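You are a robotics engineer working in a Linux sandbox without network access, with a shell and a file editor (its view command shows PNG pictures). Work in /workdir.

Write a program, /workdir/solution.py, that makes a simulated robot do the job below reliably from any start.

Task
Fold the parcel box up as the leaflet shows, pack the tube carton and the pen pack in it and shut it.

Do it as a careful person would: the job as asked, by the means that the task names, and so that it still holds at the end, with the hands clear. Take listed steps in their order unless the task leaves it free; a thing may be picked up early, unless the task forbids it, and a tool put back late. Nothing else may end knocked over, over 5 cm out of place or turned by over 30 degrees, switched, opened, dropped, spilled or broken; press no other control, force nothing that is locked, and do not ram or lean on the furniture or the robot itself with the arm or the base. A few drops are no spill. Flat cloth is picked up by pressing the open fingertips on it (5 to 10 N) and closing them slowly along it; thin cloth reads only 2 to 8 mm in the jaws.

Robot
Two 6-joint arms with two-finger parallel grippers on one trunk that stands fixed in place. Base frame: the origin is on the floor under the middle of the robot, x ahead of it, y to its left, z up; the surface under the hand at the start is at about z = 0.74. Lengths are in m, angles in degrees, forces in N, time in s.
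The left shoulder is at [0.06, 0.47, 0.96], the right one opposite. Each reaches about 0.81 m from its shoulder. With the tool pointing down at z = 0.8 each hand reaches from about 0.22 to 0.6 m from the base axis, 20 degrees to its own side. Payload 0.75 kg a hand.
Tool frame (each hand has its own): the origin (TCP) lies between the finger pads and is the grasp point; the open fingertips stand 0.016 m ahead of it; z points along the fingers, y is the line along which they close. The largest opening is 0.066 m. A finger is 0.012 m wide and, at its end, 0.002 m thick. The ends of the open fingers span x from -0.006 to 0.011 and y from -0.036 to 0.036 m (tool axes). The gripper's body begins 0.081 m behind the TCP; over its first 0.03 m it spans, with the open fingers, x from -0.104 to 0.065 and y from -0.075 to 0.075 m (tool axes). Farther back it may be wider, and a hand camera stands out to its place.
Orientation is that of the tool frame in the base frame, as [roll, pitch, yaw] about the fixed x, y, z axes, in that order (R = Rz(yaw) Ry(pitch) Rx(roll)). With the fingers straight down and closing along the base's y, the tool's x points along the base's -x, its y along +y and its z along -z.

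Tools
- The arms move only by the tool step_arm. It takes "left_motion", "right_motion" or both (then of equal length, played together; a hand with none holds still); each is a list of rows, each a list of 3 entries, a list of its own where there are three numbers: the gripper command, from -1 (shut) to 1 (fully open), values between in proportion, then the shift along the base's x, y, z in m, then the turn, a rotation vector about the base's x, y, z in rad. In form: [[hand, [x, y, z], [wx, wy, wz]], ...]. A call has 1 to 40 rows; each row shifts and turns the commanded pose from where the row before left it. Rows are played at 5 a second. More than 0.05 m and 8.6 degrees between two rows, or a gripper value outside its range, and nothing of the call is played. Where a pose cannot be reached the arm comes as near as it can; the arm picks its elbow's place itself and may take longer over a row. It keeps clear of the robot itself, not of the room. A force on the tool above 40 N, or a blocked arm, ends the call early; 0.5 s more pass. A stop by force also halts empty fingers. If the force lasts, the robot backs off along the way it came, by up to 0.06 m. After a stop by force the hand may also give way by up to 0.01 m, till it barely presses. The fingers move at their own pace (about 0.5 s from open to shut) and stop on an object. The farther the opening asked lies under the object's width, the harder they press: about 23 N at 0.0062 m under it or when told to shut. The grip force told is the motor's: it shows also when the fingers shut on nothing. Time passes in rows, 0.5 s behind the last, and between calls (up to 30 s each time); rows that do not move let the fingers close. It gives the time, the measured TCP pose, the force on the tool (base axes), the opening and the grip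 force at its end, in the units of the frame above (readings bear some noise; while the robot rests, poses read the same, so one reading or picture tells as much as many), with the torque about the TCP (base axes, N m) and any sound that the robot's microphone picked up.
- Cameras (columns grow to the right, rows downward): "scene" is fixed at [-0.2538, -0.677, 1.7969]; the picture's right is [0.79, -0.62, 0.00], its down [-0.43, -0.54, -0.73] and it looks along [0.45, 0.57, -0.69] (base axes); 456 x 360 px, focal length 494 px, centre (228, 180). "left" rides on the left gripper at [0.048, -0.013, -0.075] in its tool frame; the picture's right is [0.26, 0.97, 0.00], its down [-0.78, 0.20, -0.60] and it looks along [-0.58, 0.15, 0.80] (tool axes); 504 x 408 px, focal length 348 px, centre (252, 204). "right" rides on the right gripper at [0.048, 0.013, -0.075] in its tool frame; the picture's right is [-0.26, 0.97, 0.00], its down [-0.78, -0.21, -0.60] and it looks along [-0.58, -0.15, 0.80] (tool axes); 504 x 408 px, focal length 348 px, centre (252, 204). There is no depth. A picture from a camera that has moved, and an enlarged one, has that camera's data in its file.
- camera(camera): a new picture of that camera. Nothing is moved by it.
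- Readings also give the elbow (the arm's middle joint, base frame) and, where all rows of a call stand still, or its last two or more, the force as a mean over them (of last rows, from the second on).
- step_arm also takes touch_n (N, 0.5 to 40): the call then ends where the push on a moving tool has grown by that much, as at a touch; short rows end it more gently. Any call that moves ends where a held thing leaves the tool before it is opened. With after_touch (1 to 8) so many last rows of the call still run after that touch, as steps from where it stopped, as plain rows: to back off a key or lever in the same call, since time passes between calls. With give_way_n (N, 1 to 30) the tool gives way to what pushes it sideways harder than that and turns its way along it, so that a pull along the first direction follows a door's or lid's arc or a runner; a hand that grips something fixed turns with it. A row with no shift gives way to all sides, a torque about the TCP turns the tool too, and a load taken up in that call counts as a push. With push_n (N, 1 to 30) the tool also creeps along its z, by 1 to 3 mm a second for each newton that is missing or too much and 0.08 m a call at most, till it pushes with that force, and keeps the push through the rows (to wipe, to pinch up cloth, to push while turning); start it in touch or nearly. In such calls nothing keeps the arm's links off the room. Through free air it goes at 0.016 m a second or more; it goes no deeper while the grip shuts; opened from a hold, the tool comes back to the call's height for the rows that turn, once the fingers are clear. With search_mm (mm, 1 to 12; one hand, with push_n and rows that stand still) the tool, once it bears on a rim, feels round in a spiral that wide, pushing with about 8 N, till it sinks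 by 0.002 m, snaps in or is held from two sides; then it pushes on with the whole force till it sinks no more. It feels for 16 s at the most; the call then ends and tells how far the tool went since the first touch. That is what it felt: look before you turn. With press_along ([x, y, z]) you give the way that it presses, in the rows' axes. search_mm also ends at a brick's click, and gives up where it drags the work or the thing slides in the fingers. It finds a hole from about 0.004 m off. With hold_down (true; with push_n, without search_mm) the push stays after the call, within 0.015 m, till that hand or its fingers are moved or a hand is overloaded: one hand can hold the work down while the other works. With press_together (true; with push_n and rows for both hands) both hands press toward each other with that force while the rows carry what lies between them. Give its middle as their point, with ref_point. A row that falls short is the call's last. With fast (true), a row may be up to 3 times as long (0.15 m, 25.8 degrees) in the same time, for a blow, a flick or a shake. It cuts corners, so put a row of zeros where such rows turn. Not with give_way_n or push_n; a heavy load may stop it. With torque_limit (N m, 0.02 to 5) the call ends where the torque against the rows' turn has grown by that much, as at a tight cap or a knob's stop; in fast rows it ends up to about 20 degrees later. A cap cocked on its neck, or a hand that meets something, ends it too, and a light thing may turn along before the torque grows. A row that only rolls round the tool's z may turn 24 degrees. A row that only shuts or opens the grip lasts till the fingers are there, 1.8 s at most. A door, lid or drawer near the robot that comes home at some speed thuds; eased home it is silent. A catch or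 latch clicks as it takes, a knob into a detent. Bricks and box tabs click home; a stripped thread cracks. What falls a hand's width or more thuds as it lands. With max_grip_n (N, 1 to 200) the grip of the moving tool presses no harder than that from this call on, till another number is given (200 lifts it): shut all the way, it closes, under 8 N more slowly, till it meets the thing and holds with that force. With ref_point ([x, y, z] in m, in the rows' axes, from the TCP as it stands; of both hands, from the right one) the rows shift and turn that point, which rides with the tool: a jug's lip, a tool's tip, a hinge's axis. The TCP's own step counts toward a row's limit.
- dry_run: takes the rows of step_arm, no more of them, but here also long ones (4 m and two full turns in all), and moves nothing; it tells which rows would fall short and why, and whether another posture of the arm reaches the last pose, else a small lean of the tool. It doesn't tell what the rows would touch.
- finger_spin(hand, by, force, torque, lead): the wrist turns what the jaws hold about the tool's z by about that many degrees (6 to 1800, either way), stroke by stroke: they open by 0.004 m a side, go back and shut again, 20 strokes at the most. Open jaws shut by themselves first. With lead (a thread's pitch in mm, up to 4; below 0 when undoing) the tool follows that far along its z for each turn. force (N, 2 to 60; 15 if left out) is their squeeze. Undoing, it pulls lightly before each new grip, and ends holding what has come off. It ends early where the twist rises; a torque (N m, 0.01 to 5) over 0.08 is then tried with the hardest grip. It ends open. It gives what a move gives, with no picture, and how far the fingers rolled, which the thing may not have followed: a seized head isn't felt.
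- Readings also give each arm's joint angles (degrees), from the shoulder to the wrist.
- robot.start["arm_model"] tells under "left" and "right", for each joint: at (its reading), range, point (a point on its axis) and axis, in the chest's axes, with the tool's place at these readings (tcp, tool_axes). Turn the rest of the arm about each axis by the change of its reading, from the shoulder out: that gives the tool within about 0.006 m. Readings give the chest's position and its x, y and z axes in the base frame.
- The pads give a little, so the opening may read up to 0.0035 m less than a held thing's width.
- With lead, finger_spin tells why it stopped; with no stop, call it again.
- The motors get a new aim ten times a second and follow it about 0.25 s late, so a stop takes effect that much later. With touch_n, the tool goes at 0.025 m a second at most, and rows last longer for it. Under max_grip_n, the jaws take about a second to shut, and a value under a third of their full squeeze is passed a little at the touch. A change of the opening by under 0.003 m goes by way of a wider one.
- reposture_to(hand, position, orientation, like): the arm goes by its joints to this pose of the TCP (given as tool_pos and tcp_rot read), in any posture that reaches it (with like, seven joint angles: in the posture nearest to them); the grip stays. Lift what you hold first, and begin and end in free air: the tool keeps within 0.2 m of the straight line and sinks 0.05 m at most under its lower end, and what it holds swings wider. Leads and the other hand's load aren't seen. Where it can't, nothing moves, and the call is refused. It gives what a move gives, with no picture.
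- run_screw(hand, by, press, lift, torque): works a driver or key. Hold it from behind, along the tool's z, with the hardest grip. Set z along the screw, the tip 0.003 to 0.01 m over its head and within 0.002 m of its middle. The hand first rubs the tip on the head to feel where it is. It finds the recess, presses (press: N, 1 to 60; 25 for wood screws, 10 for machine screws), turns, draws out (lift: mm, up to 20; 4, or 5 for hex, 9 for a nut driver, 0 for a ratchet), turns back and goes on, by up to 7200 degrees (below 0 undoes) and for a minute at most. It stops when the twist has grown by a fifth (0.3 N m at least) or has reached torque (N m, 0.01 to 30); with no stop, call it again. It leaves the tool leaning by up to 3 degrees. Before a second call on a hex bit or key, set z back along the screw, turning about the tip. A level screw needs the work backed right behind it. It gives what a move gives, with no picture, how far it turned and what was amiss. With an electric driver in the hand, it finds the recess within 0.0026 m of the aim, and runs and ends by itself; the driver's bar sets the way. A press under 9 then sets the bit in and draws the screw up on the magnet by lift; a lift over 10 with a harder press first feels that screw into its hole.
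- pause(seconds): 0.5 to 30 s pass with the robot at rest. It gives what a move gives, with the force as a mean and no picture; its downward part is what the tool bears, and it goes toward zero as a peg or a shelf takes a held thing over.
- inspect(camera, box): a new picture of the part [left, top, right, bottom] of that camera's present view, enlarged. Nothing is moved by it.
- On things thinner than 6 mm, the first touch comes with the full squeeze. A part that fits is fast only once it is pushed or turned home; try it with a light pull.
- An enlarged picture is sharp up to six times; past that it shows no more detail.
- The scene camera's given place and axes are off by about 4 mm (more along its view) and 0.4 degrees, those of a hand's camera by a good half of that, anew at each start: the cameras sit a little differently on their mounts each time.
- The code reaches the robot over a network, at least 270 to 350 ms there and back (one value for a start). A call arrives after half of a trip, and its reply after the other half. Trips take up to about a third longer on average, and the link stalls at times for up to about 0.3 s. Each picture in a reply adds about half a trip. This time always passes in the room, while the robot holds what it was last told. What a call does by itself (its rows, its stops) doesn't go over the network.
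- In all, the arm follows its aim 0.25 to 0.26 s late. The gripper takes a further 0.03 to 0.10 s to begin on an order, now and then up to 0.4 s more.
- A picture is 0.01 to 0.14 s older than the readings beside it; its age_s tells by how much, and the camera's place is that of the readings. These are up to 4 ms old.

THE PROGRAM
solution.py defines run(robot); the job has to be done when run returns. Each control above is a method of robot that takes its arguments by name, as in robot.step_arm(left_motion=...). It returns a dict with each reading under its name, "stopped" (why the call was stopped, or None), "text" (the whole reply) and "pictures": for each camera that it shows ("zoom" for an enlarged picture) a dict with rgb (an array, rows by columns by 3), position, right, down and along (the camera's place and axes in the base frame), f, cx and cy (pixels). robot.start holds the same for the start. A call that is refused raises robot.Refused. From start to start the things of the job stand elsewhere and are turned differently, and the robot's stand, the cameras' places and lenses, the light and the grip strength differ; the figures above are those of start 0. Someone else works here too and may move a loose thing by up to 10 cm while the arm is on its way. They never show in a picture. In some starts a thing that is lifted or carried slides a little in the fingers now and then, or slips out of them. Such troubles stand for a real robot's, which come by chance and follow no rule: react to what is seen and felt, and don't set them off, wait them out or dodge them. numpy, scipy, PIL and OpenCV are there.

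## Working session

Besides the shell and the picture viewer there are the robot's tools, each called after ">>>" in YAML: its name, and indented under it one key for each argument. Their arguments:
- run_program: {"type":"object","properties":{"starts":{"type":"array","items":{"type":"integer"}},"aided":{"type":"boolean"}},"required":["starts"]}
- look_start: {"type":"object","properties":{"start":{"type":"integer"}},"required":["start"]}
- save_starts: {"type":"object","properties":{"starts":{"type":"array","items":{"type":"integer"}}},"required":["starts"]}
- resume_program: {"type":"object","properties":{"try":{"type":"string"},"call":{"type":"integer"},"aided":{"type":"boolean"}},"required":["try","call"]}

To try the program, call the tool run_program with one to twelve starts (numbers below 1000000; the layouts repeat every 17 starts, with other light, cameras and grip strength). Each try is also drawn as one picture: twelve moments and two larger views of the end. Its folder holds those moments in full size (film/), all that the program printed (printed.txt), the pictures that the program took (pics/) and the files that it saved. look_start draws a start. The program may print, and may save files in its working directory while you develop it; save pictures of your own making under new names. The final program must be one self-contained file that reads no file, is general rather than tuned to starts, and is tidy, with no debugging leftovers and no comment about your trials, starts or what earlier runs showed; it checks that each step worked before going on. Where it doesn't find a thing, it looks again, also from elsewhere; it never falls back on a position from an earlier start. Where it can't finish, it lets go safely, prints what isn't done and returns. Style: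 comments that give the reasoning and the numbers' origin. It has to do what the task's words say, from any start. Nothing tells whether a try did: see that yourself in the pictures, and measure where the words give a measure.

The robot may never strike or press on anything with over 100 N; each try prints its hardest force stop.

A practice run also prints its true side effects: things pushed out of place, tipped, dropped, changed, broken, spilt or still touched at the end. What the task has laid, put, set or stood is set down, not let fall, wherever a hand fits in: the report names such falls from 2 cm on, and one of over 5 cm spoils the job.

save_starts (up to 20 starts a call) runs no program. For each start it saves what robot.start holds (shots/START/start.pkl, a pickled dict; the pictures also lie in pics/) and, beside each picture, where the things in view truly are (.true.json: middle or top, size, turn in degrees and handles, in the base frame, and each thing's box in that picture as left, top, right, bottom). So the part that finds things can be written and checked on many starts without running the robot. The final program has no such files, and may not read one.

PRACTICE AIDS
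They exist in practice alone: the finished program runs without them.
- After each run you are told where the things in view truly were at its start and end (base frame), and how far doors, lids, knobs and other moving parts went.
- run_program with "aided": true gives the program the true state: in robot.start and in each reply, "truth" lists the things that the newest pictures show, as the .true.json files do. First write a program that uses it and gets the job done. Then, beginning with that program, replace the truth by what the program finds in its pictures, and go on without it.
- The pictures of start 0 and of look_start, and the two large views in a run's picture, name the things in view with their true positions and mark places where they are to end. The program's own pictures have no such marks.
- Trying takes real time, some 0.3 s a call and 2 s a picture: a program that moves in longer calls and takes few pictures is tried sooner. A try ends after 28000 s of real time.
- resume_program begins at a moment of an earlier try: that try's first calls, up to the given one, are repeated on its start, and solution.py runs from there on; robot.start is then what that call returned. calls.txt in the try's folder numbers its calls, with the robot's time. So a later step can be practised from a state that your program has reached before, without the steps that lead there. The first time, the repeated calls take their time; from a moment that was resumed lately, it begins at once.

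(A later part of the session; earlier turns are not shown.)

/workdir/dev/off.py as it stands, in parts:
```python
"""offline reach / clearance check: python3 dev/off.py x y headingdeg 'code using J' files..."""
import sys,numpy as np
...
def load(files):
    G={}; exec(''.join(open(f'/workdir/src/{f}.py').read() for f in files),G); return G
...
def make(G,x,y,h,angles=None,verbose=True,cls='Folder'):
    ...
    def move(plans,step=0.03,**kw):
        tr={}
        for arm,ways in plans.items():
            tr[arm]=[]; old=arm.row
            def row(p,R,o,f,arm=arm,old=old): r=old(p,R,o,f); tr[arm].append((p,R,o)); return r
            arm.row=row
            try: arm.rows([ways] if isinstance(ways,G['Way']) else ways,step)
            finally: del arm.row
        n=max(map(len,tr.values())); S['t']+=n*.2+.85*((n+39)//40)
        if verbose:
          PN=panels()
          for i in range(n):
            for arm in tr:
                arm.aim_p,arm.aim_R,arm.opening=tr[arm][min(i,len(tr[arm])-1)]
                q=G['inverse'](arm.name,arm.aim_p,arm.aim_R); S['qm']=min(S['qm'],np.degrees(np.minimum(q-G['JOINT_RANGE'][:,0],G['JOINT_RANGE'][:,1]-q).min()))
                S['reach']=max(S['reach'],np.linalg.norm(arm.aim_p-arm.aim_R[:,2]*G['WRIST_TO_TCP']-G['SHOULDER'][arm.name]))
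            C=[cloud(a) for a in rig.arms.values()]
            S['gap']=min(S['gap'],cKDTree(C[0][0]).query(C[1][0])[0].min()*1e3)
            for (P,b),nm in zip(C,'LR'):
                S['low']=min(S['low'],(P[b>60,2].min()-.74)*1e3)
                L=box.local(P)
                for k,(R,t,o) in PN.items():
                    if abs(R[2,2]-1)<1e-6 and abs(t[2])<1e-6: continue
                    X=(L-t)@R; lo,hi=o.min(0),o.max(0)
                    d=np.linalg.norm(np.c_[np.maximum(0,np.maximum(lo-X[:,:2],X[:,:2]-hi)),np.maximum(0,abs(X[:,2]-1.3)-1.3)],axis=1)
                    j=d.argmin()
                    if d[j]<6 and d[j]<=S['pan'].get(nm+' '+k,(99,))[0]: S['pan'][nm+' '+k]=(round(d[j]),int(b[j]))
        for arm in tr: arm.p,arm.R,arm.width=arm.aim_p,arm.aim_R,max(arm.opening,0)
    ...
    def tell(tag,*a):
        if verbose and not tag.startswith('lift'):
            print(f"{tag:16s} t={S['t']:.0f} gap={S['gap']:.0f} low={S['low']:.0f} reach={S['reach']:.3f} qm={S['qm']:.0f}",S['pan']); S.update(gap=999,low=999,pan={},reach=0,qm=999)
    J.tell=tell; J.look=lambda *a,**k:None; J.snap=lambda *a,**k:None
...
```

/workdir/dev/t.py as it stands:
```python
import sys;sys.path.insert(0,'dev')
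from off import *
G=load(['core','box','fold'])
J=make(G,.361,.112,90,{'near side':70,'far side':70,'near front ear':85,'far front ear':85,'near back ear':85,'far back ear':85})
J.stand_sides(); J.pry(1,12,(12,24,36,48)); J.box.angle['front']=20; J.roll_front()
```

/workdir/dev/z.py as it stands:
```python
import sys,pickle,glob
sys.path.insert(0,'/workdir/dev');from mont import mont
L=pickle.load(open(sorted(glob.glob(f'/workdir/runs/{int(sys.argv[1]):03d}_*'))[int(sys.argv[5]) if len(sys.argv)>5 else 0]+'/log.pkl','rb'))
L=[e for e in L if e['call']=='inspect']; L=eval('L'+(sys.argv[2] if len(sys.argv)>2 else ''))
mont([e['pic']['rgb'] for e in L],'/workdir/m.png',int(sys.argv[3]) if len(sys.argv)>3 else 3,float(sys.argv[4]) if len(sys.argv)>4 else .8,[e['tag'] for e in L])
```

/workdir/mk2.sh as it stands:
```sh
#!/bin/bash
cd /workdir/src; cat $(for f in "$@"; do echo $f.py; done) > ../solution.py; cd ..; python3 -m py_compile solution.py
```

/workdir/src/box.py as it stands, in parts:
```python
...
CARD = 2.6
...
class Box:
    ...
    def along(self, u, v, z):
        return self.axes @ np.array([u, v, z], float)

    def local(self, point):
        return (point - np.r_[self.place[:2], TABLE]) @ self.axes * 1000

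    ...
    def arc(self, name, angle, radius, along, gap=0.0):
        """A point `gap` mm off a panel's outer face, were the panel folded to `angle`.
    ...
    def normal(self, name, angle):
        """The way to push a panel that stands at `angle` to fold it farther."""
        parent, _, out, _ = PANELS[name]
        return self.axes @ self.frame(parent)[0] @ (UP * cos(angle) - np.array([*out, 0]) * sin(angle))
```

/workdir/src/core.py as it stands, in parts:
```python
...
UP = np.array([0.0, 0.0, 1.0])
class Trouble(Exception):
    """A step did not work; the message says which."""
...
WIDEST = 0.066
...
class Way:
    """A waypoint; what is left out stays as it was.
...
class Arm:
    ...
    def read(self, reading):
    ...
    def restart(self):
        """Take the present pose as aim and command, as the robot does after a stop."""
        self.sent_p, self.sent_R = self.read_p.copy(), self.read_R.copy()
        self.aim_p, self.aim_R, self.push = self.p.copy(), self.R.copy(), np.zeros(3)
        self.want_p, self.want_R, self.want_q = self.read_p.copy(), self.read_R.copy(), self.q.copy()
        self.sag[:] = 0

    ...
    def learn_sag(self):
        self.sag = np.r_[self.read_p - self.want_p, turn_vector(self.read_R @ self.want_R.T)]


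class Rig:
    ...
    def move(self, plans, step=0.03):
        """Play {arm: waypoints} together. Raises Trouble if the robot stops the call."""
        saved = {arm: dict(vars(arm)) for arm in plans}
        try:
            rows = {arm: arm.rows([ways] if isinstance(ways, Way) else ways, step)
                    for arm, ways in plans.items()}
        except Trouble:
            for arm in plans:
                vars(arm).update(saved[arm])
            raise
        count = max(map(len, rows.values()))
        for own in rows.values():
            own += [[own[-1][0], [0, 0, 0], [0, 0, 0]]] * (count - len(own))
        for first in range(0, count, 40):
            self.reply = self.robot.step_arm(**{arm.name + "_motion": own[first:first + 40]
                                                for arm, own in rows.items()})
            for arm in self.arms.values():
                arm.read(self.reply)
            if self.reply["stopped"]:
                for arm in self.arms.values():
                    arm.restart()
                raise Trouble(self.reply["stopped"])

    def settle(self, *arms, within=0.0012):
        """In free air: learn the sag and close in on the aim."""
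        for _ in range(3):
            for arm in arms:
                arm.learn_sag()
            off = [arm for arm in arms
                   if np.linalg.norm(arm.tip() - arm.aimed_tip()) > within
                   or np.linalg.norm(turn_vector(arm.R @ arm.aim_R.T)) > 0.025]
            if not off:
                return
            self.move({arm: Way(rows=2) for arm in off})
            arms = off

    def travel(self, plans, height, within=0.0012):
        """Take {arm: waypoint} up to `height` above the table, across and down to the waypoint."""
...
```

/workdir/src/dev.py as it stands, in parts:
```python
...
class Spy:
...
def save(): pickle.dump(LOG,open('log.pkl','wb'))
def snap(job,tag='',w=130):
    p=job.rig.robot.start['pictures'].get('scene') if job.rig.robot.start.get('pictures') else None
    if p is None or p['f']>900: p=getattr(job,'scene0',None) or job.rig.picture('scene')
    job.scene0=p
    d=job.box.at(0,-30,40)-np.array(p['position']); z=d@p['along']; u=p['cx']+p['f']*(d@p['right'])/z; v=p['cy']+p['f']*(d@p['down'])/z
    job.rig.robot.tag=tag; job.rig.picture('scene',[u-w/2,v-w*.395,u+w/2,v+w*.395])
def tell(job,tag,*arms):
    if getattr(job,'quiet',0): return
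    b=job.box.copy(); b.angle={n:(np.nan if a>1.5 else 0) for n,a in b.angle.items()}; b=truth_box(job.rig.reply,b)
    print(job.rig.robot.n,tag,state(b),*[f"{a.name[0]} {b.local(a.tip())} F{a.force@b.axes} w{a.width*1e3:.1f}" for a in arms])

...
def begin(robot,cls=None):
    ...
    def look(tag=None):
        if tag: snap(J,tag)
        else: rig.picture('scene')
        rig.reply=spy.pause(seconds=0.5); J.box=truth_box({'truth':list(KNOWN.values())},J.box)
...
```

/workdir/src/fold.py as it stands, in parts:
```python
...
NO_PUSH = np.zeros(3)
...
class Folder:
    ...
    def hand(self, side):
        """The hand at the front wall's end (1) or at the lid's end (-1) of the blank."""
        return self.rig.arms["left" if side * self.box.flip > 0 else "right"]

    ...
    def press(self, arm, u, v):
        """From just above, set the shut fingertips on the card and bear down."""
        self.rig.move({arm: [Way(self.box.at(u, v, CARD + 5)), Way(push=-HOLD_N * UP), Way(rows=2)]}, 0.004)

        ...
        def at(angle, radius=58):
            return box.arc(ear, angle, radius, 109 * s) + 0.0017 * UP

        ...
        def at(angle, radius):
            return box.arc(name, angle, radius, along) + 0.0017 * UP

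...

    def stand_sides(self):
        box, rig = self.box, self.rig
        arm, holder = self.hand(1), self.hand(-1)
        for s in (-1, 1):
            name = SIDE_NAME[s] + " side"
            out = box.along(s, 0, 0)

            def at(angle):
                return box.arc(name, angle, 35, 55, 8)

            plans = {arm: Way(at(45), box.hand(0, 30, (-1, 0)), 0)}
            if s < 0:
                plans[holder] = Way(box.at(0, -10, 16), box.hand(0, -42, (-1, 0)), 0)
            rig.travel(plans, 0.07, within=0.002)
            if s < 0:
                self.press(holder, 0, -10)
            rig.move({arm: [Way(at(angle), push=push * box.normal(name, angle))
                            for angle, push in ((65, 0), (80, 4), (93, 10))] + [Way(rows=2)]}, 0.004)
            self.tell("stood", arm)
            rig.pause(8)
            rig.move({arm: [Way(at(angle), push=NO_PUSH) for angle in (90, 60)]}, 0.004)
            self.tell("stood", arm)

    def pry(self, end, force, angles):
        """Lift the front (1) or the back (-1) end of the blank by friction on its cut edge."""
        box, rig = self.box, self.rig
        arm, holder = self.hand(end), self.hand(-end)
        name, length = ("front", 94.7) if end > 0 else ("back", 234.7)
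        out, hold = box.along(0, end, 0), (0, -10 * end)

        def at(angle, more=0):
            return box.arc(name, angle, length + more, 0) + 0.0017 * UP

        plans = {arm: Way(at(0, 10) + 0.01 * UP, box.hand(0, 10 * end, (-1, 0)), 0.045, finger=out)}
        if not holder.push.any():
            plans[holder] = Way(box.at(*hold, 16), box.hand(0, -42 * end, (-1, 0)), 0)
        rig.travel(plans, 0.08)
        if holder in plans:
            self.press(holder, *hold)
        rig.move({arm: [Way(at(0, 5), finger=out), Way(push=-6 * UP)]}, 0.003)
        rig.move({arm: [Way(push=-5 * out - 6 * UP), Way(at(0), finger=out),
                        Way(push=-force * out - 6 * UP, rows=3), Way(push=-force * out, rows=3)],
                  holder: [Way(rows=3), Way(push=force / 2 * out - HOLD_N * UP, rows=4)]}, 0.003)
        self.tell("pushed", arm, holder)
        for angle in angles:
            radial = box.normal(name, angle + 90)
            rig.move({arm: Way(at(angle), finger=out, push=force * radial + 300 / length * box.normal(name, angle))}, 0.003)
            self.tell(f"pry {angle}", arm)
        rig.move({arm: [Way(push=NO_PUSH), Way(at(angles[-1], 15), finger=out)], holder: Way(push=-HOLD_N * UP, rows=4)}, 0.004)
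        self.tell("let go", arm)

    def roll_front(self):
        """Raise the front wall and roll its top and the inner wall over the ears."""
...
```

```bash
cd /workdir && cat > dev/lg.py <<'E'
import sys,pickle,glob,numpy as np
np.set_printoptions(precision=1,suppress=True,linewidth=200)
L=pickle.load(open(sorted(glob.glob(f'/workdir/runs/{int(sys.argv[1]):03d}_*'))[int(sys.argv[4]) if len(sys.argv)>4 else 0]+'/log.pkl','rb'))
for e in L[int(sys.argv[2])-1:int(sys.argv[3])]:
    r=e['read']; T={t['name']:t for t in e['truth'] or []}; b=T.get('parcel box')
    print(e['n'],e['call'][:5],r['time'],*[f"{n[0]} {np.array(r[n+'_tool_pos'])*1e3} F{np.array(r[n+'_ft_force'])} w{r[n+'_grip_width']*1e3:.1f}" for n in('left','right')],b and b['centre'],r.get('stopped') or '')
E
python3 dev/lg.py 33 3 12; python3 -c "
import pickle
L=pickle.load(open('runs/033_start1/log.pkl','rb'))
for e in L[5:10]: print(e['text'][:330].replace('\n',' | '));print()"
```

```text
3 step_ 376.2 l [245.3 179.  766.5] F[-0.4  0.4  0.8] w0.0 r [364.6  83.4 757.7] F[-2.5 -3.4  3.2] w0.0 [0.368, 0.111, 0.741] 
4 step_ 377.4 l [244.6 172.7 776.4] F[ 1.2 -1.6 -1.7] w0.0 r [368.5  87.8 764.6] F[-2.4 -2.2  2.2] w0.0 [0.368, 0.112, 0.741] 
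5 step_ 378.6 l [244.  176.8 772.7] F[ 0.  -0.9  1.1] w0.0 r [372.3  89.5 766.3] F[ 2.1  3.1 -2.8] w0.0 [0.368, 0.112, 0.741] 
6 step_ 379.9 l [245.2 171.7 774.8] F[-1.4  1.2  1.2] w0.0 r [365.5  88.6 764. ] F[ 2.   3.6 -2.6] w0.0 [0.368, 0.112, 0.741] 
7 step_ 382.9 l [245.8 170.8 775.1] F[-0.5  0.5  0.8] w0.0 r [367.   89.4 757.1] F[-2.8 -5.7 27.7] w0.0 [0.368, 0.112, 0.741] 
8 step_ 386.1 l [276.5 172.8 795.7] F[-8.5  1.8 -1.2] w0.0 r [368.   89.6 756.8] F[ 1.1 -0.8 24.5] w0.0 [0.37, 0.112, 0.741] 
9 pause 395.0 l [278.2 172.7 795.9] F[-6.2  2.1 -2.9] w0.0 r [369.3  89.6 757. ] F[-0.7 -1.9 26.2] w0.0 [0.371, 0.112, 0.741] 
10 step_ 397.4 l [245.4 173.6 781.6] F[-2.3  1.9  5.5] w0.0 r [369.4  89.6 757. ] F[ 0.  -1.8 25.2] w0.0 [0.371, 0.112, 0.741] 
11 step_ 400.9 l [499.8 175.5 786.7] F[ 3.5  0.4 16.8] w0.0 r [369.4  89.6 757. ] F[ 0.6  1.  24.6] w0.0 [0.371, 0.112, 0.741] 
12 step_ 402.1 l [500.1 175.5 785.9] F[ 9.2 -2.7 19.3] w0.0 r [369.3  89.7 757. ] F[-0.4 -1.5 25.4] w0.0 [0.371, 0.112, 0.741] 
time: 379.9 | left_tool_pos: [0.2452, 0.1717, 0.7748] | left_tcp_rot: [-149.2, -1.0, -178.0] | left_ft_force: [-1.4, 1.2, 1.2] | left_ft_torque: [0.09, -0.06, 0.06] | left_grip_width: 0.0 | left_gripper_force: 26.0 | left_joint angles: [46.7, 19.2, 0.0, 138.4, 93.3, 20.5, -40.4] | left_elbow: [0.1643, 0.3566, 1.223] | right_tool_pos: [0.3655, 0.0

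time: 382.9 | left_tool_pos: [0.2458, 0.1708, 0.7751] | left_tcp_rot: [-148.9, -0.8, -178.0] | left_ft_force: [-0.5, 0.5, 0.8] | left_mean force: [-0.47, 0.14, 0.75] | left_ft_torque: [0.04, -0.02, -0.02] | left_grip_width: 0.0 | left_gripper_force: 25.8 | left_joint angles: [46.7, 19.3, 0.0, 138.4, 94.3, 20.6, -41.3] | left_elbow: [0.1643, 0.356

time: 386.1 | left_tool_pos: [0.2765, 0.1728, 0.7957] | left_tcp_rot: [-148.5, -0.5, -177.0] | left_ft_force: [-8.5, 1.8, -1.2] | left_mean force: [-7.55, 1.34, -0.94] | left_ft_torque: [0.01, 0.02, 0.06] | left_grip_width: 0.0 | left_gripper_force: 26.2 | left_joint angles: [42.2, 16.9, 0.0, 134.6, 77.1, 22.5, -26.2] | left_elbow: [0.1668, 0.371

time: 395.0 | left_tool_pos: [0.2782, 0.1727, 0.7959] | left_tcp_rot: [-148.8, -0.6, -176.5] | left_ft_force: [-6.2, 2.1, -2.9] | left_mean force: [-6.93, 1.74, -1.93] | left_ft_torque: [-0.02, 0.15, -0.04] | left_grip_width: 0.0 | left_gripper_force: 25.7 | left_joint angles: [42.1, 16.9, 0.0, 134.3, 75.9, 22.4, -24.6] | left_elbow: [0.1668, 0.3

time: 397.4 | left_tool_pos: [0.2454, 0.1736, 0.7816] | left_tcp_rot: [-149.3, -1.1, -178.4] | left_ft_force: [-2.3, 1.9, 5.5] | left_ft_torque: [-0.04, 0.08, -0.06] | left_grip_width: 0.0 | left_gripper_force: 25.4 | left_joint angles: [46.2, 17.7, 0.0, 138.5, 88.1, 20.8, -35.5] | left_elbow: [0.1625, 0.3634, 1.2273] | right_tool_pos: [0.3694, 0
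```

```bash
cd /workdir && python3 dev/lg.py 33 13 23; python3 -c "
import pickle
L=pickle.load(open('runs/033_start1/log.pkl','rb'))
for e in L[12:23]: print(e['n'],e['text'][-100:].replace('\n',' | '))"
```

```text
13 step_ 403.4 l [499.9 175.6 785.8] F[15.4 -2.8 27.6] w0.0 r [369.3  89.8 757. ] F[ 0.4 -1.4 26. ] w0.0 [0.37, 0.112, 0.741] 
14 step_ 404.6 l [499.8 175.7 785.7] F[15.9 -1.7 35.8] w0.0 r [369.2  89.8 756.9] F[-0.9 -1.5 25.2] w0.0 [0.37, 0.112, 0.741] 
15 step_ 408.4 l [460.4 161.4 799.4] F[ 0.9 -1.2 -2.1] w0.0 r [369.   89.8 757.4] F[-1.1 -0.1  0. ] w0.0 [0.37, 0.112, 0.741] 
16 pause 417.2 l [460.5 161.  801.2] F[ 1.  -0.5 -1. ] w0.0 r [369.   89.8 757.4] F[1.  0.  0.4] w0.0 [0.37, 0.112, 0.741] 
17 step_ 419.7 l [500.  174.3 800.2] F[-3.   1.5  2. ] w0.0 r [369.   89.8 757.4] F[-0.3  0.1  0.3] w0.0 [0.37, 0.112, 0.741] 
18 step_ 422.8 l [384.7 274.2 797.9] F[ 0.  -0.6  0.4] w45.3 r [369.   89.9 757.4] F[0.3 0.5 0.7] w0.0 [0.37, 0.112, 0.741] 
19 step_ 424.1 l [362.8 278.5 770.6] F[ 0.2 -0.6  1.4] w45.3 r [369.   89.9 757.4] F[-0.2 -0.6  0.7] w0.0 [0.37, 0.112, 0.741] 
20 step_ 425.4 l [364.1 280.  770.9] F[-0.7  0.  -1. ] w45.3 r [369.   89.9 757.4] F[-1.2  0.7  0.2] w0.0 [0.37, 0.112, 0.741] 
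21 step_ 426.9 l [365.7 278.2 771.8] F[-1.1 -0.2 -0.6] w45.3 r [369.   89.9 757.4] F[0.  0.5 0.5] w0.0 [0.37, 0.112, 0.741] 
22 step_ 428.9 l [364.8 274.3 761.1] F[-3.7  4.4 16.6] w45.4 r [369.   89.9 757.4] F[-0.4  0.1  0. ] w0.0 [0.37, 0.112, 0.741] 
23 step_ 431.8 l [358.6 250.2 762.1] F[-2.1  0.1  1.3] w45.1 r [359.6  98.5 760.5] F[-0.5 -2.5  0.7] w0.0 [0.369, 0.093, 0.742] 
13 ht_joint angles: [53.8, 56.1, 0.0, 69.2, 53.9, 30.1, 11.8] | right_elbow: [0.2261, -0.2398, 1.0763] | le
14 ght_joint angles: [53.8, 56.1, 0.0, 69.2, 53.9, 30.1, 11.7] | right_elbow: [0.2261, -0.2398, 1.0763] | l
15 rque: [0.02, 0.01, 0.04] | right_grip_width: 0.0 | right_gripper_force: 25.4 | right_joint angles: [53.8, 
16 -0.03, 0.03, -0.02] | right_grip_width: 0.0 | right_gripper_force: 25.5 | right_joint angles: [53.8, 56.0,
17  angles: [53.8, 56.0, 0.0, 69.2, 54.2, 30.2, 11.7] | right_elbow: [0.2294, -0.2416, 1.0772] | left joint
18 joint angles: [53.8, 56.0, 0.0, 69.2, 54.2, 30.2, 11.7] | right_elbow: [0.2294, -0.2416, 1.0772] | left 
19 right_joint angles: [53.8, 56.0, 0.0, 69.2, 54.2, 30.2, 11.7] | right_elbow: [0.2294, -0.2416, 1.0772]
20  | right_joint angles: [53.8, 56.0, 0.0, 69.2, 54.2, 30.2, 11.7] | right_elbow: [0.2294, -0.2416, 1.0772
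21 right_joint angles: [53.8, 56.0, 0.0, 69.2, 54.2, 30.2, 11.7] | right_elbow: [0.2294, -0.2416, 1.0772]
22 t_joint angles: [53.8, 56.1, 0.0, 69.2, 54.2, 30.2, 11.7] | right_elbow: [0.2294, -0.2416, 1.0772] | lef
23 5 | right_joint angles: [55.0, 56.0, 0.0, 68.7, 53.9, 29.9, 12.2] | right_elbow: [0.2199, -0.2374, 1.077
```

```bash
cd /workdir && python3 - <<'E'
s=open('src/core.py').read()
s=s.replace('''            for arm in arms:
                arm.learn_sag()
''','''            for arm in arms:
                if np.linalg.norm(arm.force) > 12:
                    raise Trouble(f"the {arm.name} hand met something on its way")
                arm.learn_sag()
''')
open('src/core.py','w').write(s)
E
cat > src/x1.py <<'E'
def run(robot):
    J=begin(robot); rig=J.rig
    try:
        J.look(); J.box.angle.update({'near side':66,'far side':66,'near back ear':91,'far back ear':76})
        J.pry(1,12,(12,24,36,48)); J.look(); J.tell('look'); J.roll_front()
    finally: save()
E
./mk2.sh core box fold dev x1
```

```text
(no output)
```

>>> resume_program:
  try: "032_start1"
  call: 134
  aided: true

```text
start 1: the program ran to its end; ended at 450 s after 41 calls; force stops 0; side effects: post box back is still touched; picture: runs/034_start1/film.png
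truly, at the start (base frame, m): parcel box middle [0.424, 0.027, 0.741], turned 172.0 degrees; tube carton middle [0.349, 0.321, 0.749], turned -64.0 degrees; parcel box inside top [0.424, 0.025, 0.743], turned 172.0 degrees; pen pack middle [0.441, -0.358, 0.749], turned 44.0 degrees; parcel box right front ear middle [0.326, 0.148, 0.741], turned to -0.0 degrees (shut 90.0, open 0.0); parcel box inner wall middle [0.445, 0.181, 0.741], turned to 0.0 degrees (shut 90.0, open 0.0); parcel box wall top middle [0.442, 0.156, 0.741], turned to -0.0 degrees (shut 90.0, open 0.0); parcel box front wall middle [0.438, 0.13, 0.741], turned to -0.0 degrees (shut 90.0, open 0.0); parcel box right lid wing middle [0.294, -0.164, 0.741], turned to 0.0 degrees (shut 90.0, open 0.0); parcel box lid middle [0.398, -0.175, 0.741], turned to 0.0 degrees (shut 90.0, open 0.0); parcel box back wall middle [0.411, -0.077, 0.741], turned to -0.0 degrees (shut 90.0, open 0.0); parcel box left front ear middle [0.552, 0.117, 0.741], turned to -0.0 degrees (shut 90.0, open 0.0); parcel box lid flap middle [0.385, -0.269, 0.741], turned to 0.0 degrees (shut 90.0, open 0.0); parcel box left lid wing middle [0.501, -0.191, 0.741], turned to 0.0 degrees (shut 90.0, open 0.0); parcel box left side middle [0.538, 0.012, 0.741], turned to 0.0 degrees (shut 90.0, open 0.0); parcel box left back ear middle [0.524, -0.091, 0.741], turned to 0.0 degrees (shut 90.0, open 0.0)
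truly, at the end (base frame, m): parcel box middle [0.364, 0.112, 0.741], turned -180.0 degrees; tube carton middle [0.401, 0.518, 0.749], turned 1.0 degrees; parcel box inside top [0.364, 0.11, 0.743], turned -180.0 degrees; pen pack middle [0.441, -0.358, 0.749], turned 44.0 degrees; parcel box back wall middle [0.364, 0.008, 0.741], turned to 0.0 degrees (shut 90.0, open 0.0); parcel box front wall middle [0.363, 0.216, 0.742], turned to 0.6 degrees (shut 90.0, open 0.0); parcel box left front ear middle [0.438, 0.195, 0.774], turned to 80.9 degrees (shut 90.0, open 0.0); parcel box right front ear middle [0.288, 0.188, 0.774], turned to 92.2 degrees (shut 90.0, open 0.0); parcel box right back ear middle [0.287, 0.034, 0.772], turned to 91.2 degrees (shut 90.0, open 0.0); parcel box wall top middle [0.363, 0.242, 0.742], turned to -0.4 degrees (shut 90.0, open 0.0); parcel box lid middle [0.365, -0.091, 0.742], turned to 0.2 degrees (shut 90.0, open 0.0); parcel box inner wall middle [0.363, 0.267, 0.742], turned to -0.3 degrees (shut 90.0, open 0.0); parcel box left lid wing middle [0.469, -0.094, 0.742], turned to 0.0 degrees (shut 90.0, open 0.0); parcel box left side middle [0.464, 0.112, 0.762], turned to 66.1 degrees (shut 90.0, open 0.0); parcel box right side middle [0.263, 0.111, 0.762], turned to 65.7 degrees (shut 90.0, open 0.0); parcel box right lid wing middle [0.261, -0.095, 0.742], turned to 0.0 degrees (shut 90.0, open 0.0)
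truly, parts that move: parcel box right front ear turns from 90 (shut) to 0 (open) degrees: -0 at the start, -0 to 92.3 on the way, 92.2 at the end; parcel box inner wall turns from 90 (shut) to 0 (open) degrees: 0 at the start, -0.3 to 7.6 on the way, -0.3 at the end; parcel box wall top turns from 90 (shut) to 0 (open) degrees: -0 at the start, -0.4 to 8.2 on the way, -0.4 at the end; parcel box front wall turns from 90 (shut) to 0 (open) degrees: -0 at the start, -0 to 4.2 on the way, 0.6 at the end; parcel box right lid wing turns from 90 (shut) to 0 (open) degrees: 0 at the start, 0 to 0 on the way, 0 at the end; parcel box lid turns from 90 (shut) to 0 (open) degrees: 0 at the start, -0.1 to 0.2 on the way, 0.2 at the end; parcel box back wall turns from 90 (shut) to 0 (open) degrees: -0 at the start, -0 to 0.1 on the way, 0 at the end; parcel box left front ear turns from 90 (shut) to 0 (open) degrees: -0 at the start, -0 to 80.9 on the way, 80.9 at the end
9 pushed FS=66 FFE=81 FBE=77 NS=66 NFE=92 NBE=91 @0.364,0.113,-270 l [  1.1 152.9   5.2] F[-6.3 14.3  7.4] w47.0 r [  0.4 -12.4   5.9] F[-1.3 -8.7 24.1] w0.0
10 pry 12 FW=4 WT=8 IW=8 FS=66 FFE=81 FBE=77 NS=66 NFE=92 NBE=91 @0.364,0.113,-270 l [  1.  150.8  24.5] F[-3.  12.9  0.2] w46.6
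11 pry 24 FS=66 FFE=81 FBE=77 NS=66 NFE=92 NBE=91 @0.364,0.113,-270 l [ -5.6 124.8  44.5] F[-0.3  0.1 -3. ] w45.0
12 pry 36 FS=66 FFE=81 FBE=77 NS=66 NFE=92 NBE=91 @0.364,0.113,-270 l [ -7.  117.8  59.1] F[-0.3  0.3 -2.8] w45.0
13 pry 48 FS=66 FFE=81 FBE=77 NS=66 NFE=92 NBE=91 @0.364,0.113,-270 l [ -9.5 105.9  71.3] F[ 0.7  0.1 -1.4] w45.0
14 let go FS=66 FFE=81 FBE=77 NS=66 NFE=92 NBE=91 @0.364,0.113,-270 l [  0.2 133.2  86.2] F[ 2.  -2.3 -0.9] w45.0
16 look FS=66 FFE=81 FBE=77 NS=66 NFE=92 NBE=91 @0.364,0.113,-270
21 front up FS=66 FFE=81 FBE=77 NS=66 NFE=92 NBE=91 @0.364,0.113,-270 l [-2.7 80.2 82.1] F[-1.5  1.1  0.1] w0.1
22 roll 90 FS=66 FFE=81 FBE=77 NS=66 NFE=92 NBE=91 @0.364,0.113,-270 l [-6.7 50.1 34.3] F[-2.9  1.6 -0.3] w0.1
30 moved FS=66 FFE=81 FBE=77 NS=66 NFE=92 NBE=91 @0.364,0.112,-270 l [-5.9 50.3 34.4] F[-1.7  0.5  0.2] w0.1
31 claw FS=66 FFE=81 FBE=77 NS=66 NFE=92 NBE=91 @0.364,0.112,-270 l [-8.4 69.3 25.4] F[-2.   1.4  1.6] w44.7
32 roll 105 FS=66 FFE=81 FBE=77 NS=66 NFE=92 NBE=91 @0.364,0.112,-270 l [-5.2 71.  21.5] F[-2.5  1.   1.3] w44.7
33 roll 120 FS=66 FFE=81 FBE=77 NS=66 NFE=92 NBE=91 @0.364,0.112,-270 l [-3.5 69.5 19.2] F[-1.6  1.  -0.1] w37.7
34 roll 135 FS=66 FFE=81 FBE=77 NS=66 NFE=92 NBE=91 @0.364,0.112,-270 l [-3.7 67.9 17.5] F[-1.8  2.4  0.5] w33.6
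35 roll 150 FS=66 FFE=81 FBE=77 NS=66 NFE=92 NBE=91 @0.364,0.112,-270 l [-3.6 65.6 16. ] F[-2.2  1.9 -0.3] w25.7
36 roll 165 FS=66 FFE=81 FBE=77 NS=66 NFE=92 NBE=91 @0.364,0.112,-270 l [-4.2 67.  14.8] F[-1.8  2.1  0. ] w21.0
37 roll 180 FS=66 FFE=81 FBE=77 NS=66 NFE=92 NBE=91 @0.364,0.112,-270 l [-3.9 68.6 13.5] F[ 1.9 -2.1 -0.8] w9.7
39 pinched FS=66 FFE=81 FBE=77 NS=66 NFE=92 NBE=91 @0.364,0.112,-270 l [-4.2 69.5 12.8] F[ 0.7 -1.3 -1.3] w0.1
40 let go FS=66 FFE=81 FBE=77 NS=66 NFE=92 NBE=91 @0.364,0.112,-270 l [ 1.2 82.9 65.6] F[ 0.7  0.8 -1.5] w30.4
```

```bash
cd /workdir
python3 - <<'E'
s=open('src/fold.py').read()
a=s.index("    def stand_sides(self):"); b=s.index("    def pry(self")
s=s[:a]+'''    def bend_front(self):
        """Lift the blank by its near wall, lay a finger under the front wall and give that a bend."""
        box, rig = self.box, self.rig
        arm, holder = self.hand(1), self.hand(-1)
        out = box.along(0, 1, 0)
        grip = box.arc("near side", box.angle["near side"], 22, 0, -CARD / 2)
        rig.travel({holder: Way(grip, box.hand(-15, -15, (0, -1)), 0.05),
                    arm: Way(box.at(-35, 195, 10), box.hand(0, 54, (-1, 0)), WIDEST, finger=out)}, 0.08)
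        self.tell("there", holder, arm)
        rig.move({holder: [Way(opening=0, rows=1), Way(rows=3), Way(grip + 0.032 * UP)]}, 0.008)
        self.tell("lifted", holder, arm)
        self.snap("lifted")
        rig.move({arm: [Way(box.at(-35, 195, 4), finger=out), Way(box.at(-35, 155, 4), finger=out)]}, 0.008)
        rig.move({holder: [Way(grip + 0.006 * UP), Way(opening=0.04, rows=1), Way(rows=3), Way(grip + 0.04 * UP)]}, 0.008)
        self.tell("down", holder, arm)
        self.snap("down")
        rig.travel({holder: Way(box.at(0, -10, 20), box.hand(0, -42, (-1, 0)), 0)}, 0.07)
        self.press(holder, 0, -10)
        self.tell("held", holder, arm)
        rig.move({arm: [Way(box.arc("front", angle, 78, -35), finger=out, push=4 * box.normal("front", angle))
                        for angle in range(10, 61, 10)]}, 0.006)
        self.tell("bent", arm)
        box.angle["front"] = 22
        rig.move({arm: [Way(box.arc("front", 20, 78, -35), finger=out, push=NO_PUSH),
                        Way(box.arc("front", 12, 125, -35), finger=out)]}, 0.012)
        self.tell("bent", arm)

'''+s[b:]
open('src/fold.py','w').write(s)
E
sed -i 's/J.pry(1,12,(12,24,36,48));/J.bend_front();/' src/x1.py; sed -i 's/^J.stand_sides.*/J.bend_front()/' dev/t.py; python3 dev/t.py | cut -c1-200; ./mk2.sh core box fold dev x1
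```

```text
there            t=7 gap=130 low=27 reach=0.552 qm=15 {}
down             t=15 gap=105 low=21 reach=0.550 qm=15 {'R near side': (0, 0)}
held             t=24 gap=114 low=21 reach=0.551 qm=13 {}
bent             t=28 gap=96 low=24 reach=0.278 qm=38 {}
bent             t=31 gap=104 low=24 reach=0.276 qm=37 {'L inner': (0, 16)}
```

>>> resume_program:
  try: "032_start1"
  call: 134
  aided: true

```text
start 1: the program crashed; ended at 394 s after 13 calls; force stops 0; side effects: post box right side is still touched; picture: runs/035_start1/film.png
truly, at the start (base frame, m): parcel box middle [0.424, 0.027, 0.741], turned 172.0 degrees; tube carton middle [0.349, 0.321, 0.749], turned -64.0 degrees; parcel box inside top [0.424, 0.025, 0.743], turned 172.0 degrees; pen pack middle [0.441, -0.358, 0.749], turned 44.0 degrees; parcel box right front ear middle [0.326, 0.148, 0.741], turned to -0.0 degrees (shut 90.0, open 0.0); parcel box inner wall middle [0.445, 0.181, 0.741], turned to 0.0 degrees (shut 90.0, open 0.0); parcel box wall top middle [0.442, 0.156, 0.741], turned to -0.0 degrees (shut 90.0, open 0.0); parcel box front wall middle [0.438, 0.13, 0.741], turned to -0.0 degrees (shut 90.0, open 0.0); parcel box right lid wing middle [0.294, -0.164, 0.741], turned to 0.0 degrees (shut 90.0, open 0.0); parcel box lid middle [0.398, -0.175, 0.741], turned to 0.0 degrees (shut 90.0, open 0.0); parcel box back wall middle [0.411, -0.077, 0.741], turned to -0.0 degrees (shut 90.0, open 0.0); parcel box left front ear middle [0.552, 0.117, 0.741], turned to -0.0 degrees (shut 90.0, open 0.0); parcel box lid flap middle [0.385, -0.269, 0.741], turned to 0.0 degrees (shut 90.0, open 0.0); parcel box left lid wing middle [0.501, -0.191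, 0.741], turned to 0.0 degrees (shut 90.0, open 0.0); parcel box left side middle [0.538, 0.012, 0.741], turned to 0.0 degrees (shut 90.0, open 0.0); parcel box left back ear middle [0.524, -0.091, 0.741], turned to 0.0 degrees (shut 90.0, open 0.0)
truly, at the end (base frame, m): parcel box middle [0.406, 0.013, 0.741], turned 96.0 degrees; tube carton middle [0.401, 0.518, 0.749], turned 1.0 degrees; parcel box inside top [0.404, 0.013, 0.743], turned 96.0 degrees; pen pack middle [0.441, -0.358, 0.749], turned 44.0 degrees; parcel box right side middle [0.396, 0.103, 0.764], turned to 92.4 degrees (shut 90.0, open 0.0); parcel box right back ear middle [0.321, 0.069, 0.763], turned to 91.2 degrees (shut 90.0, open 0.0); parcel box right front ear middle [0.475, 0.083, 0.763], turned to 92.4 degrees (shut 90.0, open 0.0); parcel box back wall middle [0.302, 0.001, 0.741], turned to 0.2 degrees (shut 90.0, open 0.0); parcel box front wall middle [0.509, 0.024, 0.742], turned to 0.8 degrees (shut 90.0, open 0.0); parcel box wall top middle [0.535, 0.027, 0.742], turned to 1.3 degrees (shut 90.0, open 0.0); parcel box left back ear middle [0.331, -0.074, 0.772], turned to 76.3 degrees (shut 90.0, open 0.0); parcel box left front ear middle [0.496, -0.052, 0.774], turned to 80.6 degrees (shut 90.0, open 0.0); parcel box left side middle [0.417, -0.087, 0.762], turned to 66.1 degrees (shut 90.0, open 0.0); parcel box inner wall middle [0.56, 0.03, 0.744], turned to 1.3 degrees (shut 90.0, open 0.0); parcel box right lid wing middle [0.189, 0.093, 0.741], turned to 0.0 degrees (shut 90.0, open 0.0); parcel box lid middle [0.204, -0.01, 0.741], turned to -0.3 degrees (shut 90.0, open 0.0)
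truly, parts that move: parcel box right front ear turns from 90 (shut) to 0 (open) degrees: -0 at the start, -0 to 92.4 on the way, 92.4 at the end; parcel box inner wall turns from 90 (shut) to 0 (open) degrees: 0 at the start, 0 to 1.3 on the way, 1.3 at the end; parcel box wall top turns from 90 (shut) to 0 (open) degrees: -0 at the start, -0 to 1.5 on the way, 1.3 at the end; parcel box front wall turns from 90 (shut) to 0 (open) degrees: -0 at the start, -0 to 3.8 on the way, 0.8 at the end; parcel box right lid wing turns from 90 (shut) to 0 (open) degrees: 0 at the start, 0 to 0 on the way, 0 at the end; parcel box lid turns from 90 (shut) to 0 (open) degrees: 0 at the start, -0.3 to 0 on the way, -0.3 at the end; parcel box back wall turns from 90 (shut) to 0 (open) degrees: -0 at the start, -0.4 to 0.2 on the way, 0.2 at the end; parcel box left front ear turns from 90 (shut) to 0 (open) degrees: -0 at the start, -0 to 80.9 on the way, 80.6 at the end
6 there FS=66 FFE=81 FBE=77 NS=66 NFE=92 NBE=91 @0.364,0.112,-270 r [-95.4  -1.7  19.3] F[-1.1 -4.5  0.2] w49.7 l [-31.9 174.8  38.7] F[-0.4  0.8 -2.1] w66.1
7 lifted FS=66 FFE=81 FBE=76 NS=70 NFE=92 NBE=91 @0.367,0.107,89 r [-99.9  -1.8  36.6] F[ 1.4  3.7 -2.4] w1.9 l [-37.4 178.9  39.4] F[-0.4 -0.3 -1.9] w66.1
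11 down FW=4 FS=66 FFE=81 FBE=76 NS=nan NFE=92 NBE=91 @0.368,0.107,89 r [-100.8   -1.    24.9] F[-0.3 -0.4  1.4] w1.9 l [-38.7 142.8  30. ] F[-3.2  3.   4.5] w65.5
Traceback (most recent call last):
  File "solution.py", line 762, in run
    J.bend_front(); J.look(); J.tell('look'); J.roll_front()
    ~~~~~~~~~~~~^^
  File "solution.py", line 610, in bend_front
    rig.travel({holder: Way(box.at(0, -10, 20), box.hand(0, -42, (-1, 0)), 0)}, 0.07)
    ~~~~~~~~~~^^^^^^^^^^^^^^^^^^^^^^^^^^^^^^^^^^^^^^^^^^^^^^^^^^^^^^^^^^^^^^^^^^^^^^^
  File "solution.py", line 297, in travel
    self.settle(*plans, within=within)
    ~~~~~~~~~~~^^^^^^^^^^^^^^^^^^^^^^^
  File "solution.py", line 270, in settle
    raise Trouble(f"the {arm.name} hand met something on its way")
<run_path>.Trouble: the right hand met something on its way
```

```bash
cd /workdir && python3 dev/lg.py 35 6 13; python3 -c "
import pickle
L=pickle.load(open('runs/035_start1/log.pkl','rb'))
for e in L[5:13]: print(e['n'],e['text'][:150].replace('\n',' | '), [k for k in e['read'] if 'left' not in k and 'right' not in k])"; tail -9 runs/035_start1/calls.txt; python3 dev/z.py 35 "" 2 1
```

```text
6 step_ 380.0 l [337.7 300.8 789.4] F[-0.4  0.8 -2.1] w66.1 r [271.8 102.  772.1] F[-1.1 -4.5  0.2] w49.7 [0.364, 0.112, 0.741] 
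7 step_ 383.1 l [338.3 300.5 790.1] F[-0.4 -0.3 -1.9] w66.1 r [270.2  98.9 789.6] F[ 1.5  3.7 -2.4] w1.9 [0.367, 0.107, 0.751] 
8 camer 383.1 l [338.3 300.5 790.1] F[-0.4 -0.3 -1.9] w66.1 r [270.2  98.9 789.6] F[ 1.5  3.7 -2.4] w1.9 [0.367, 0.107, 0.751] 
9 inspe 383.1 l [338.3 300.5 790.1] F[-0.4 -0.3 -1.9] w66.1 r [270.2  98.9 789.6] F[ 1.5  3.7 -2.4] w1.9 [0.367, 0.107, 0.751] 
10 step_ 386.2 l [336.9 265.  780.3] F[-4.5  4.5  6.7] w65.4 r [269.9  99.1 790.9] F[ 0.5  3.4 -2.3] w1.9 [0.367, 0.107, 0.752] 
11 step_ 387.9 l [337.6 264.4 780.6] F[-3.1  3.1  4.5] w65.5 r [270.3  99.6 777.8] F[-0.3 -0.4  1.4] w1.9 [0.368, 0.107, 0.744] 
12 inspe 387.9 l [337.6 264.4 780.6] F[-3.1  3.1  4.5] w65.5 r [270.3  99.6 777.8] F[-0.3 -0.4  1.4] w1.9 [0.368, 0.107, 0.744] 
13 step_ 394.2 l [338.3 263.6 780. ] F[-1.6  2.6  3.3] w65.8 r [384.   98.  770.1] F[ -5.8 -13.   35.8] w24.5 [0.406, 0.013, 0.741] 
6 time: 380.0 | left_tool_pos: [0.3377, 0.3008, 0.7894] | left_tcp_rot: [-125.5, -0.4, -177.8] | left_ft_force: [-0.4, 0.8, -2.1] | left_ft_torque: [0.1, 0.0, 0 ['stopped', 'text', 'time', 'chest position', 'chest axes']
7 time: 383.1 | left_tool_pos: [0.3383, 0.3005, 0.7901] | left_tcp_rot: [-125.4, -0.3, -177.8] | left_ft_force: [-0.4, -0.3, -1.9] | left_ft_torque: [0.05, -0.0 ['stopped', 'text', 'time', 'chest position', 'chest axes']
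8 taken ['stopped', 'text', 'time', 'chest position', 'chest axes']
9 3.50 times; it has an f, cx and cy of its own ['stopped', 'text', 'time', 'chest position', 'chest axes']
10 time: 386.2 | left_tool_pos: [0.3369, 0.265, 0.7803] | left_tcp_rot: [-125.6, -0.9, -177.3] | left_ft_force: [-4.5, 4.5, 6.7] | left_ft_torque: [0.13, 0.08, - ['stopped', 'text', 'time', 'chest position', 'chest axes']
11 time: 387.9 | left_tool_pos: [0.3376, 0.2644, 0.7806] | left_tcp_rot: [-125.6, -0.9, -177.3] | left_ft_force: [-3.1, 3.1, 4.5] | left_ft_torque: [0.06, 0.03,  ['stopped', 'text', 'time', 'chest position', 'chest axes']
12 3.50 times; it has an f, cx and cy of its own ['stopped', 'text', 'time', 'chest position', 'chest axes']
13 time: 394.2 | left_tool_pos: [0.3383, 0.2636, 0.78] | left_tcp_rot: [-125.6, -0.8, -177.3] | left_ft_force: [-1.6, 2.6, 3.3] | left_ft_torque: [0.01, 0.03, -0 ['stopped', 'text', 'time', 'chest position', 'chest axes']
139 378.9 s step_arm
140 380.0 s step_arm
141 383.1 s step_arm
142 383.5 s camera
143 384.1 s inspect
144 386.2 s step_arm
145 387.9 s step_arm
146 388.2 s inspect
147 394.2 s step_arm
```

View /workdir/m.png

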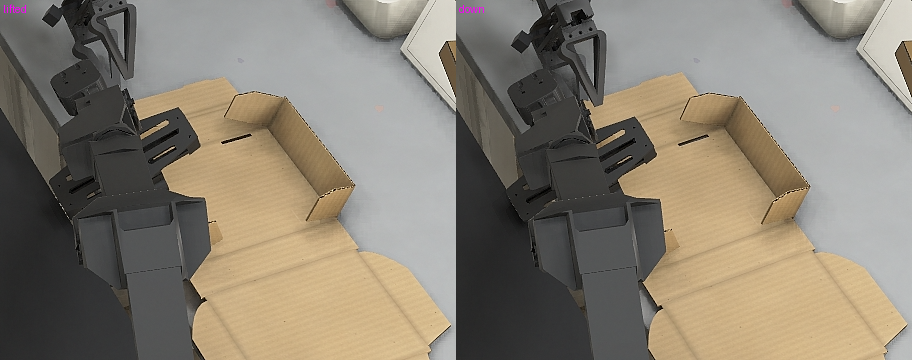

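```bash
cd /workdir && python3 -c "
import pickle
L=pickle.load(open('runs/035_start1/log.pkl','rb'))
for i in (6,10): 
    r=L[i]['read']; print(repr(r['stopped'])); print([l for l in r['text'].split('\n') if not l.startswith(('left','right','chest'))])
import glob,collections
C=collections.Counter()
for f in glob.glob('runs/*/log.pkl'):
    try: L=pickle.load(open(f,'rb'))
    except: continue
    for e in L:
        t=(e.get('read') or {}).get('text') if isinstance(e,dict) else None
        if t:
            import re
            for l in t.split('\n'):
                if not re.match(r'(left|right|chest|time)',l): C[re.sub(r'[-\d.]+','#',l)[:170]]+=1
for k,v in C.most_common(25): print(v,k)
"
```

```text
None
['time: 383.1']
None
['time: 387.9']
1 stops so far: #
1 stopped in row # (right hand): the arm was blocked (hand on something outside); the commanded pose is now the measured one
```

```bash
cd /workdir && python3 -c "
import pickle
L=pickle.load(open('runs/035_start1/log.pkl','rb'))
print(L[6]['read']['text'][300:]); print(); print(L[10]['read']['text'][-420:])"
```

```text
1954]
right_tool_pos: [0.2702, 0.0989, 0.7896]
right_tcp_rot: [-165.3, 11.9, -87.3]
right_ft_force: [1.5, 3.7, -2.4]
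right_ft_torque: [0.04, -0.01, 0.04]
right_grip_width: 0.0019
right_gripper_force: 33.0
right_joint angles: [73.0, 52.6, 0.0, 60.3, -12.6, 51.8, -11.7]
right_elbow: [0.1406, -0.2092, 1.0957]
right joints allow a turn about the tool's z of: [180.0, -160.0]
chest position: [0.0001, -0.0, 0.9601]
chest axes: [[1.0, 0.0, 0.0], [0.0, 1.0, 0.0], [0.0, 0.0, 1.0]]

: 32.6
right_joint angles: [73.1, 53.5, 0.0, 61.0, -13.4, 49.6, -10.6]
right_elbow: [0.1425, -0.2052, 1.0905]
right hand out of reach, approached as far as the arm can: row 4 (row 4: the arm would meet the robot's body; short by 0.006 m and 0.0 degrees)
right joints allow a turn about the tool's z of: [0.0, 0.0]
chest position: [0.0, -0.0, 0.9601]
chest axes: [[1.0, 0.0, 0.0001], [0.0, 1.0, 0.0], [-0.0001, 0.0, 1.0]]
```

```bash
cd /workdir && python3 -c "
import pickle,glob,re
for f in sorted(glob.glob('runs/*/log.pkl')):
    try: L=pickle.load(open(f,'rb'))
    except: continue
    for e in L:
        t=(e.get('read') or {}).get('text') if isinstance(e,dict) else None
        if t and e['call']=='step_arm' and 'out of reach' in t:
            l=[l for l in t.split('\n') if 'out of reach' in l][0]; n=l.split()[0]; print(f[5:8],e['n'],e['read'][n+'_tool_pos'],e['read'][n+'_tcp_rot'],l[50:170])
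" | head -20
python3 - <<'E'
s=open('src/core.py').read()
s=s.replace('''            if self.reply["stopped"]:
                for arm in self.arms.values():
                    arm.restart()
                raise Trouble(self.reply["stopped"])''','''            short = [line for line in self.reply["text"].splitlines() if "out of reach" in line]
            if self.reply["stopped"] or short:
                for arm in self.arms.values():
                    arm.restart()
                raise Trouble(self.reply["stopped"] or short[0])''')
open('src/core.py','w').write(s)
s=open('src/fold.py').read()
s=s.replace("box.hand(-15, -15, (0, -1)), 0.05)","box.hand(0, -15, (0, -1)), 0.05)")
open('src/fold.py','w').write(s)
s=open('dev/off.py').read()
s=s.replace("                L=box.local(P)\n","                L=box.local(P); S['plat']=min(S.get('plat',999),np.hypot(np.maximum(P[:,0]-.18,0),np.maximum(P[:,2]-.83,0)).min()*1e3)\n")
s=s.replace("qm={S['qm']:.0f}\"","qm={S['qm']:.0f} plat={S.pop('plat',999):.0f}\"")
open('dev/off.py','w').write(s)
E
python3 dev/t.py | cut -c1-200; ./mk2.sh core box fold dev x1
```

```text
035 3 [0.2632, 0.1018, 0.7867] [-165.3, 12.6, -85.9] arm can: row 32 (row 32: the arm would meet the robot's body; short by 0.02 m and 0.0 degrees)
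035 5 [0.2719, 0.1019, 0.772] [-164.7, 12.8, -87.3] arm can: row 1 (row 1: the arm would meet the robot's body; short by 0.01 m and 1.0 degrees)
035 6 [0.2718, 0.102, 0.7721] [-164.7, 12.8, -87.2] arm can: row 1 (row 1: the arm would meet the robot's body; short by 0.008 m and 1.0 degrees)
035 11 [0.2703, 0.0996, 0.7778] [-164.9, 12.4, -87.4] arm can: row 4 (row 4: the arm would meet the robot's body; short by 0.006 m and 0.0 degrees)
there            t=7 gap=119 low=27 reach=0.568 qm=12 plat=16 {}
down             t=15 gap=92 low=21 reach=0.566 qm=12 plat=16 {'R near side': (0, 0)}
held             t=24 gap=108 low=21 reach=0.567 qm=13 plat=44 {}
bent             t=28 gap=96 low=24 reach=0.278 qm=38 plat=80 {}
bent             t=31 gap=104 low=24 reach=0.276 qm=37 plat=80 {'L inner': (0, 16)}
```

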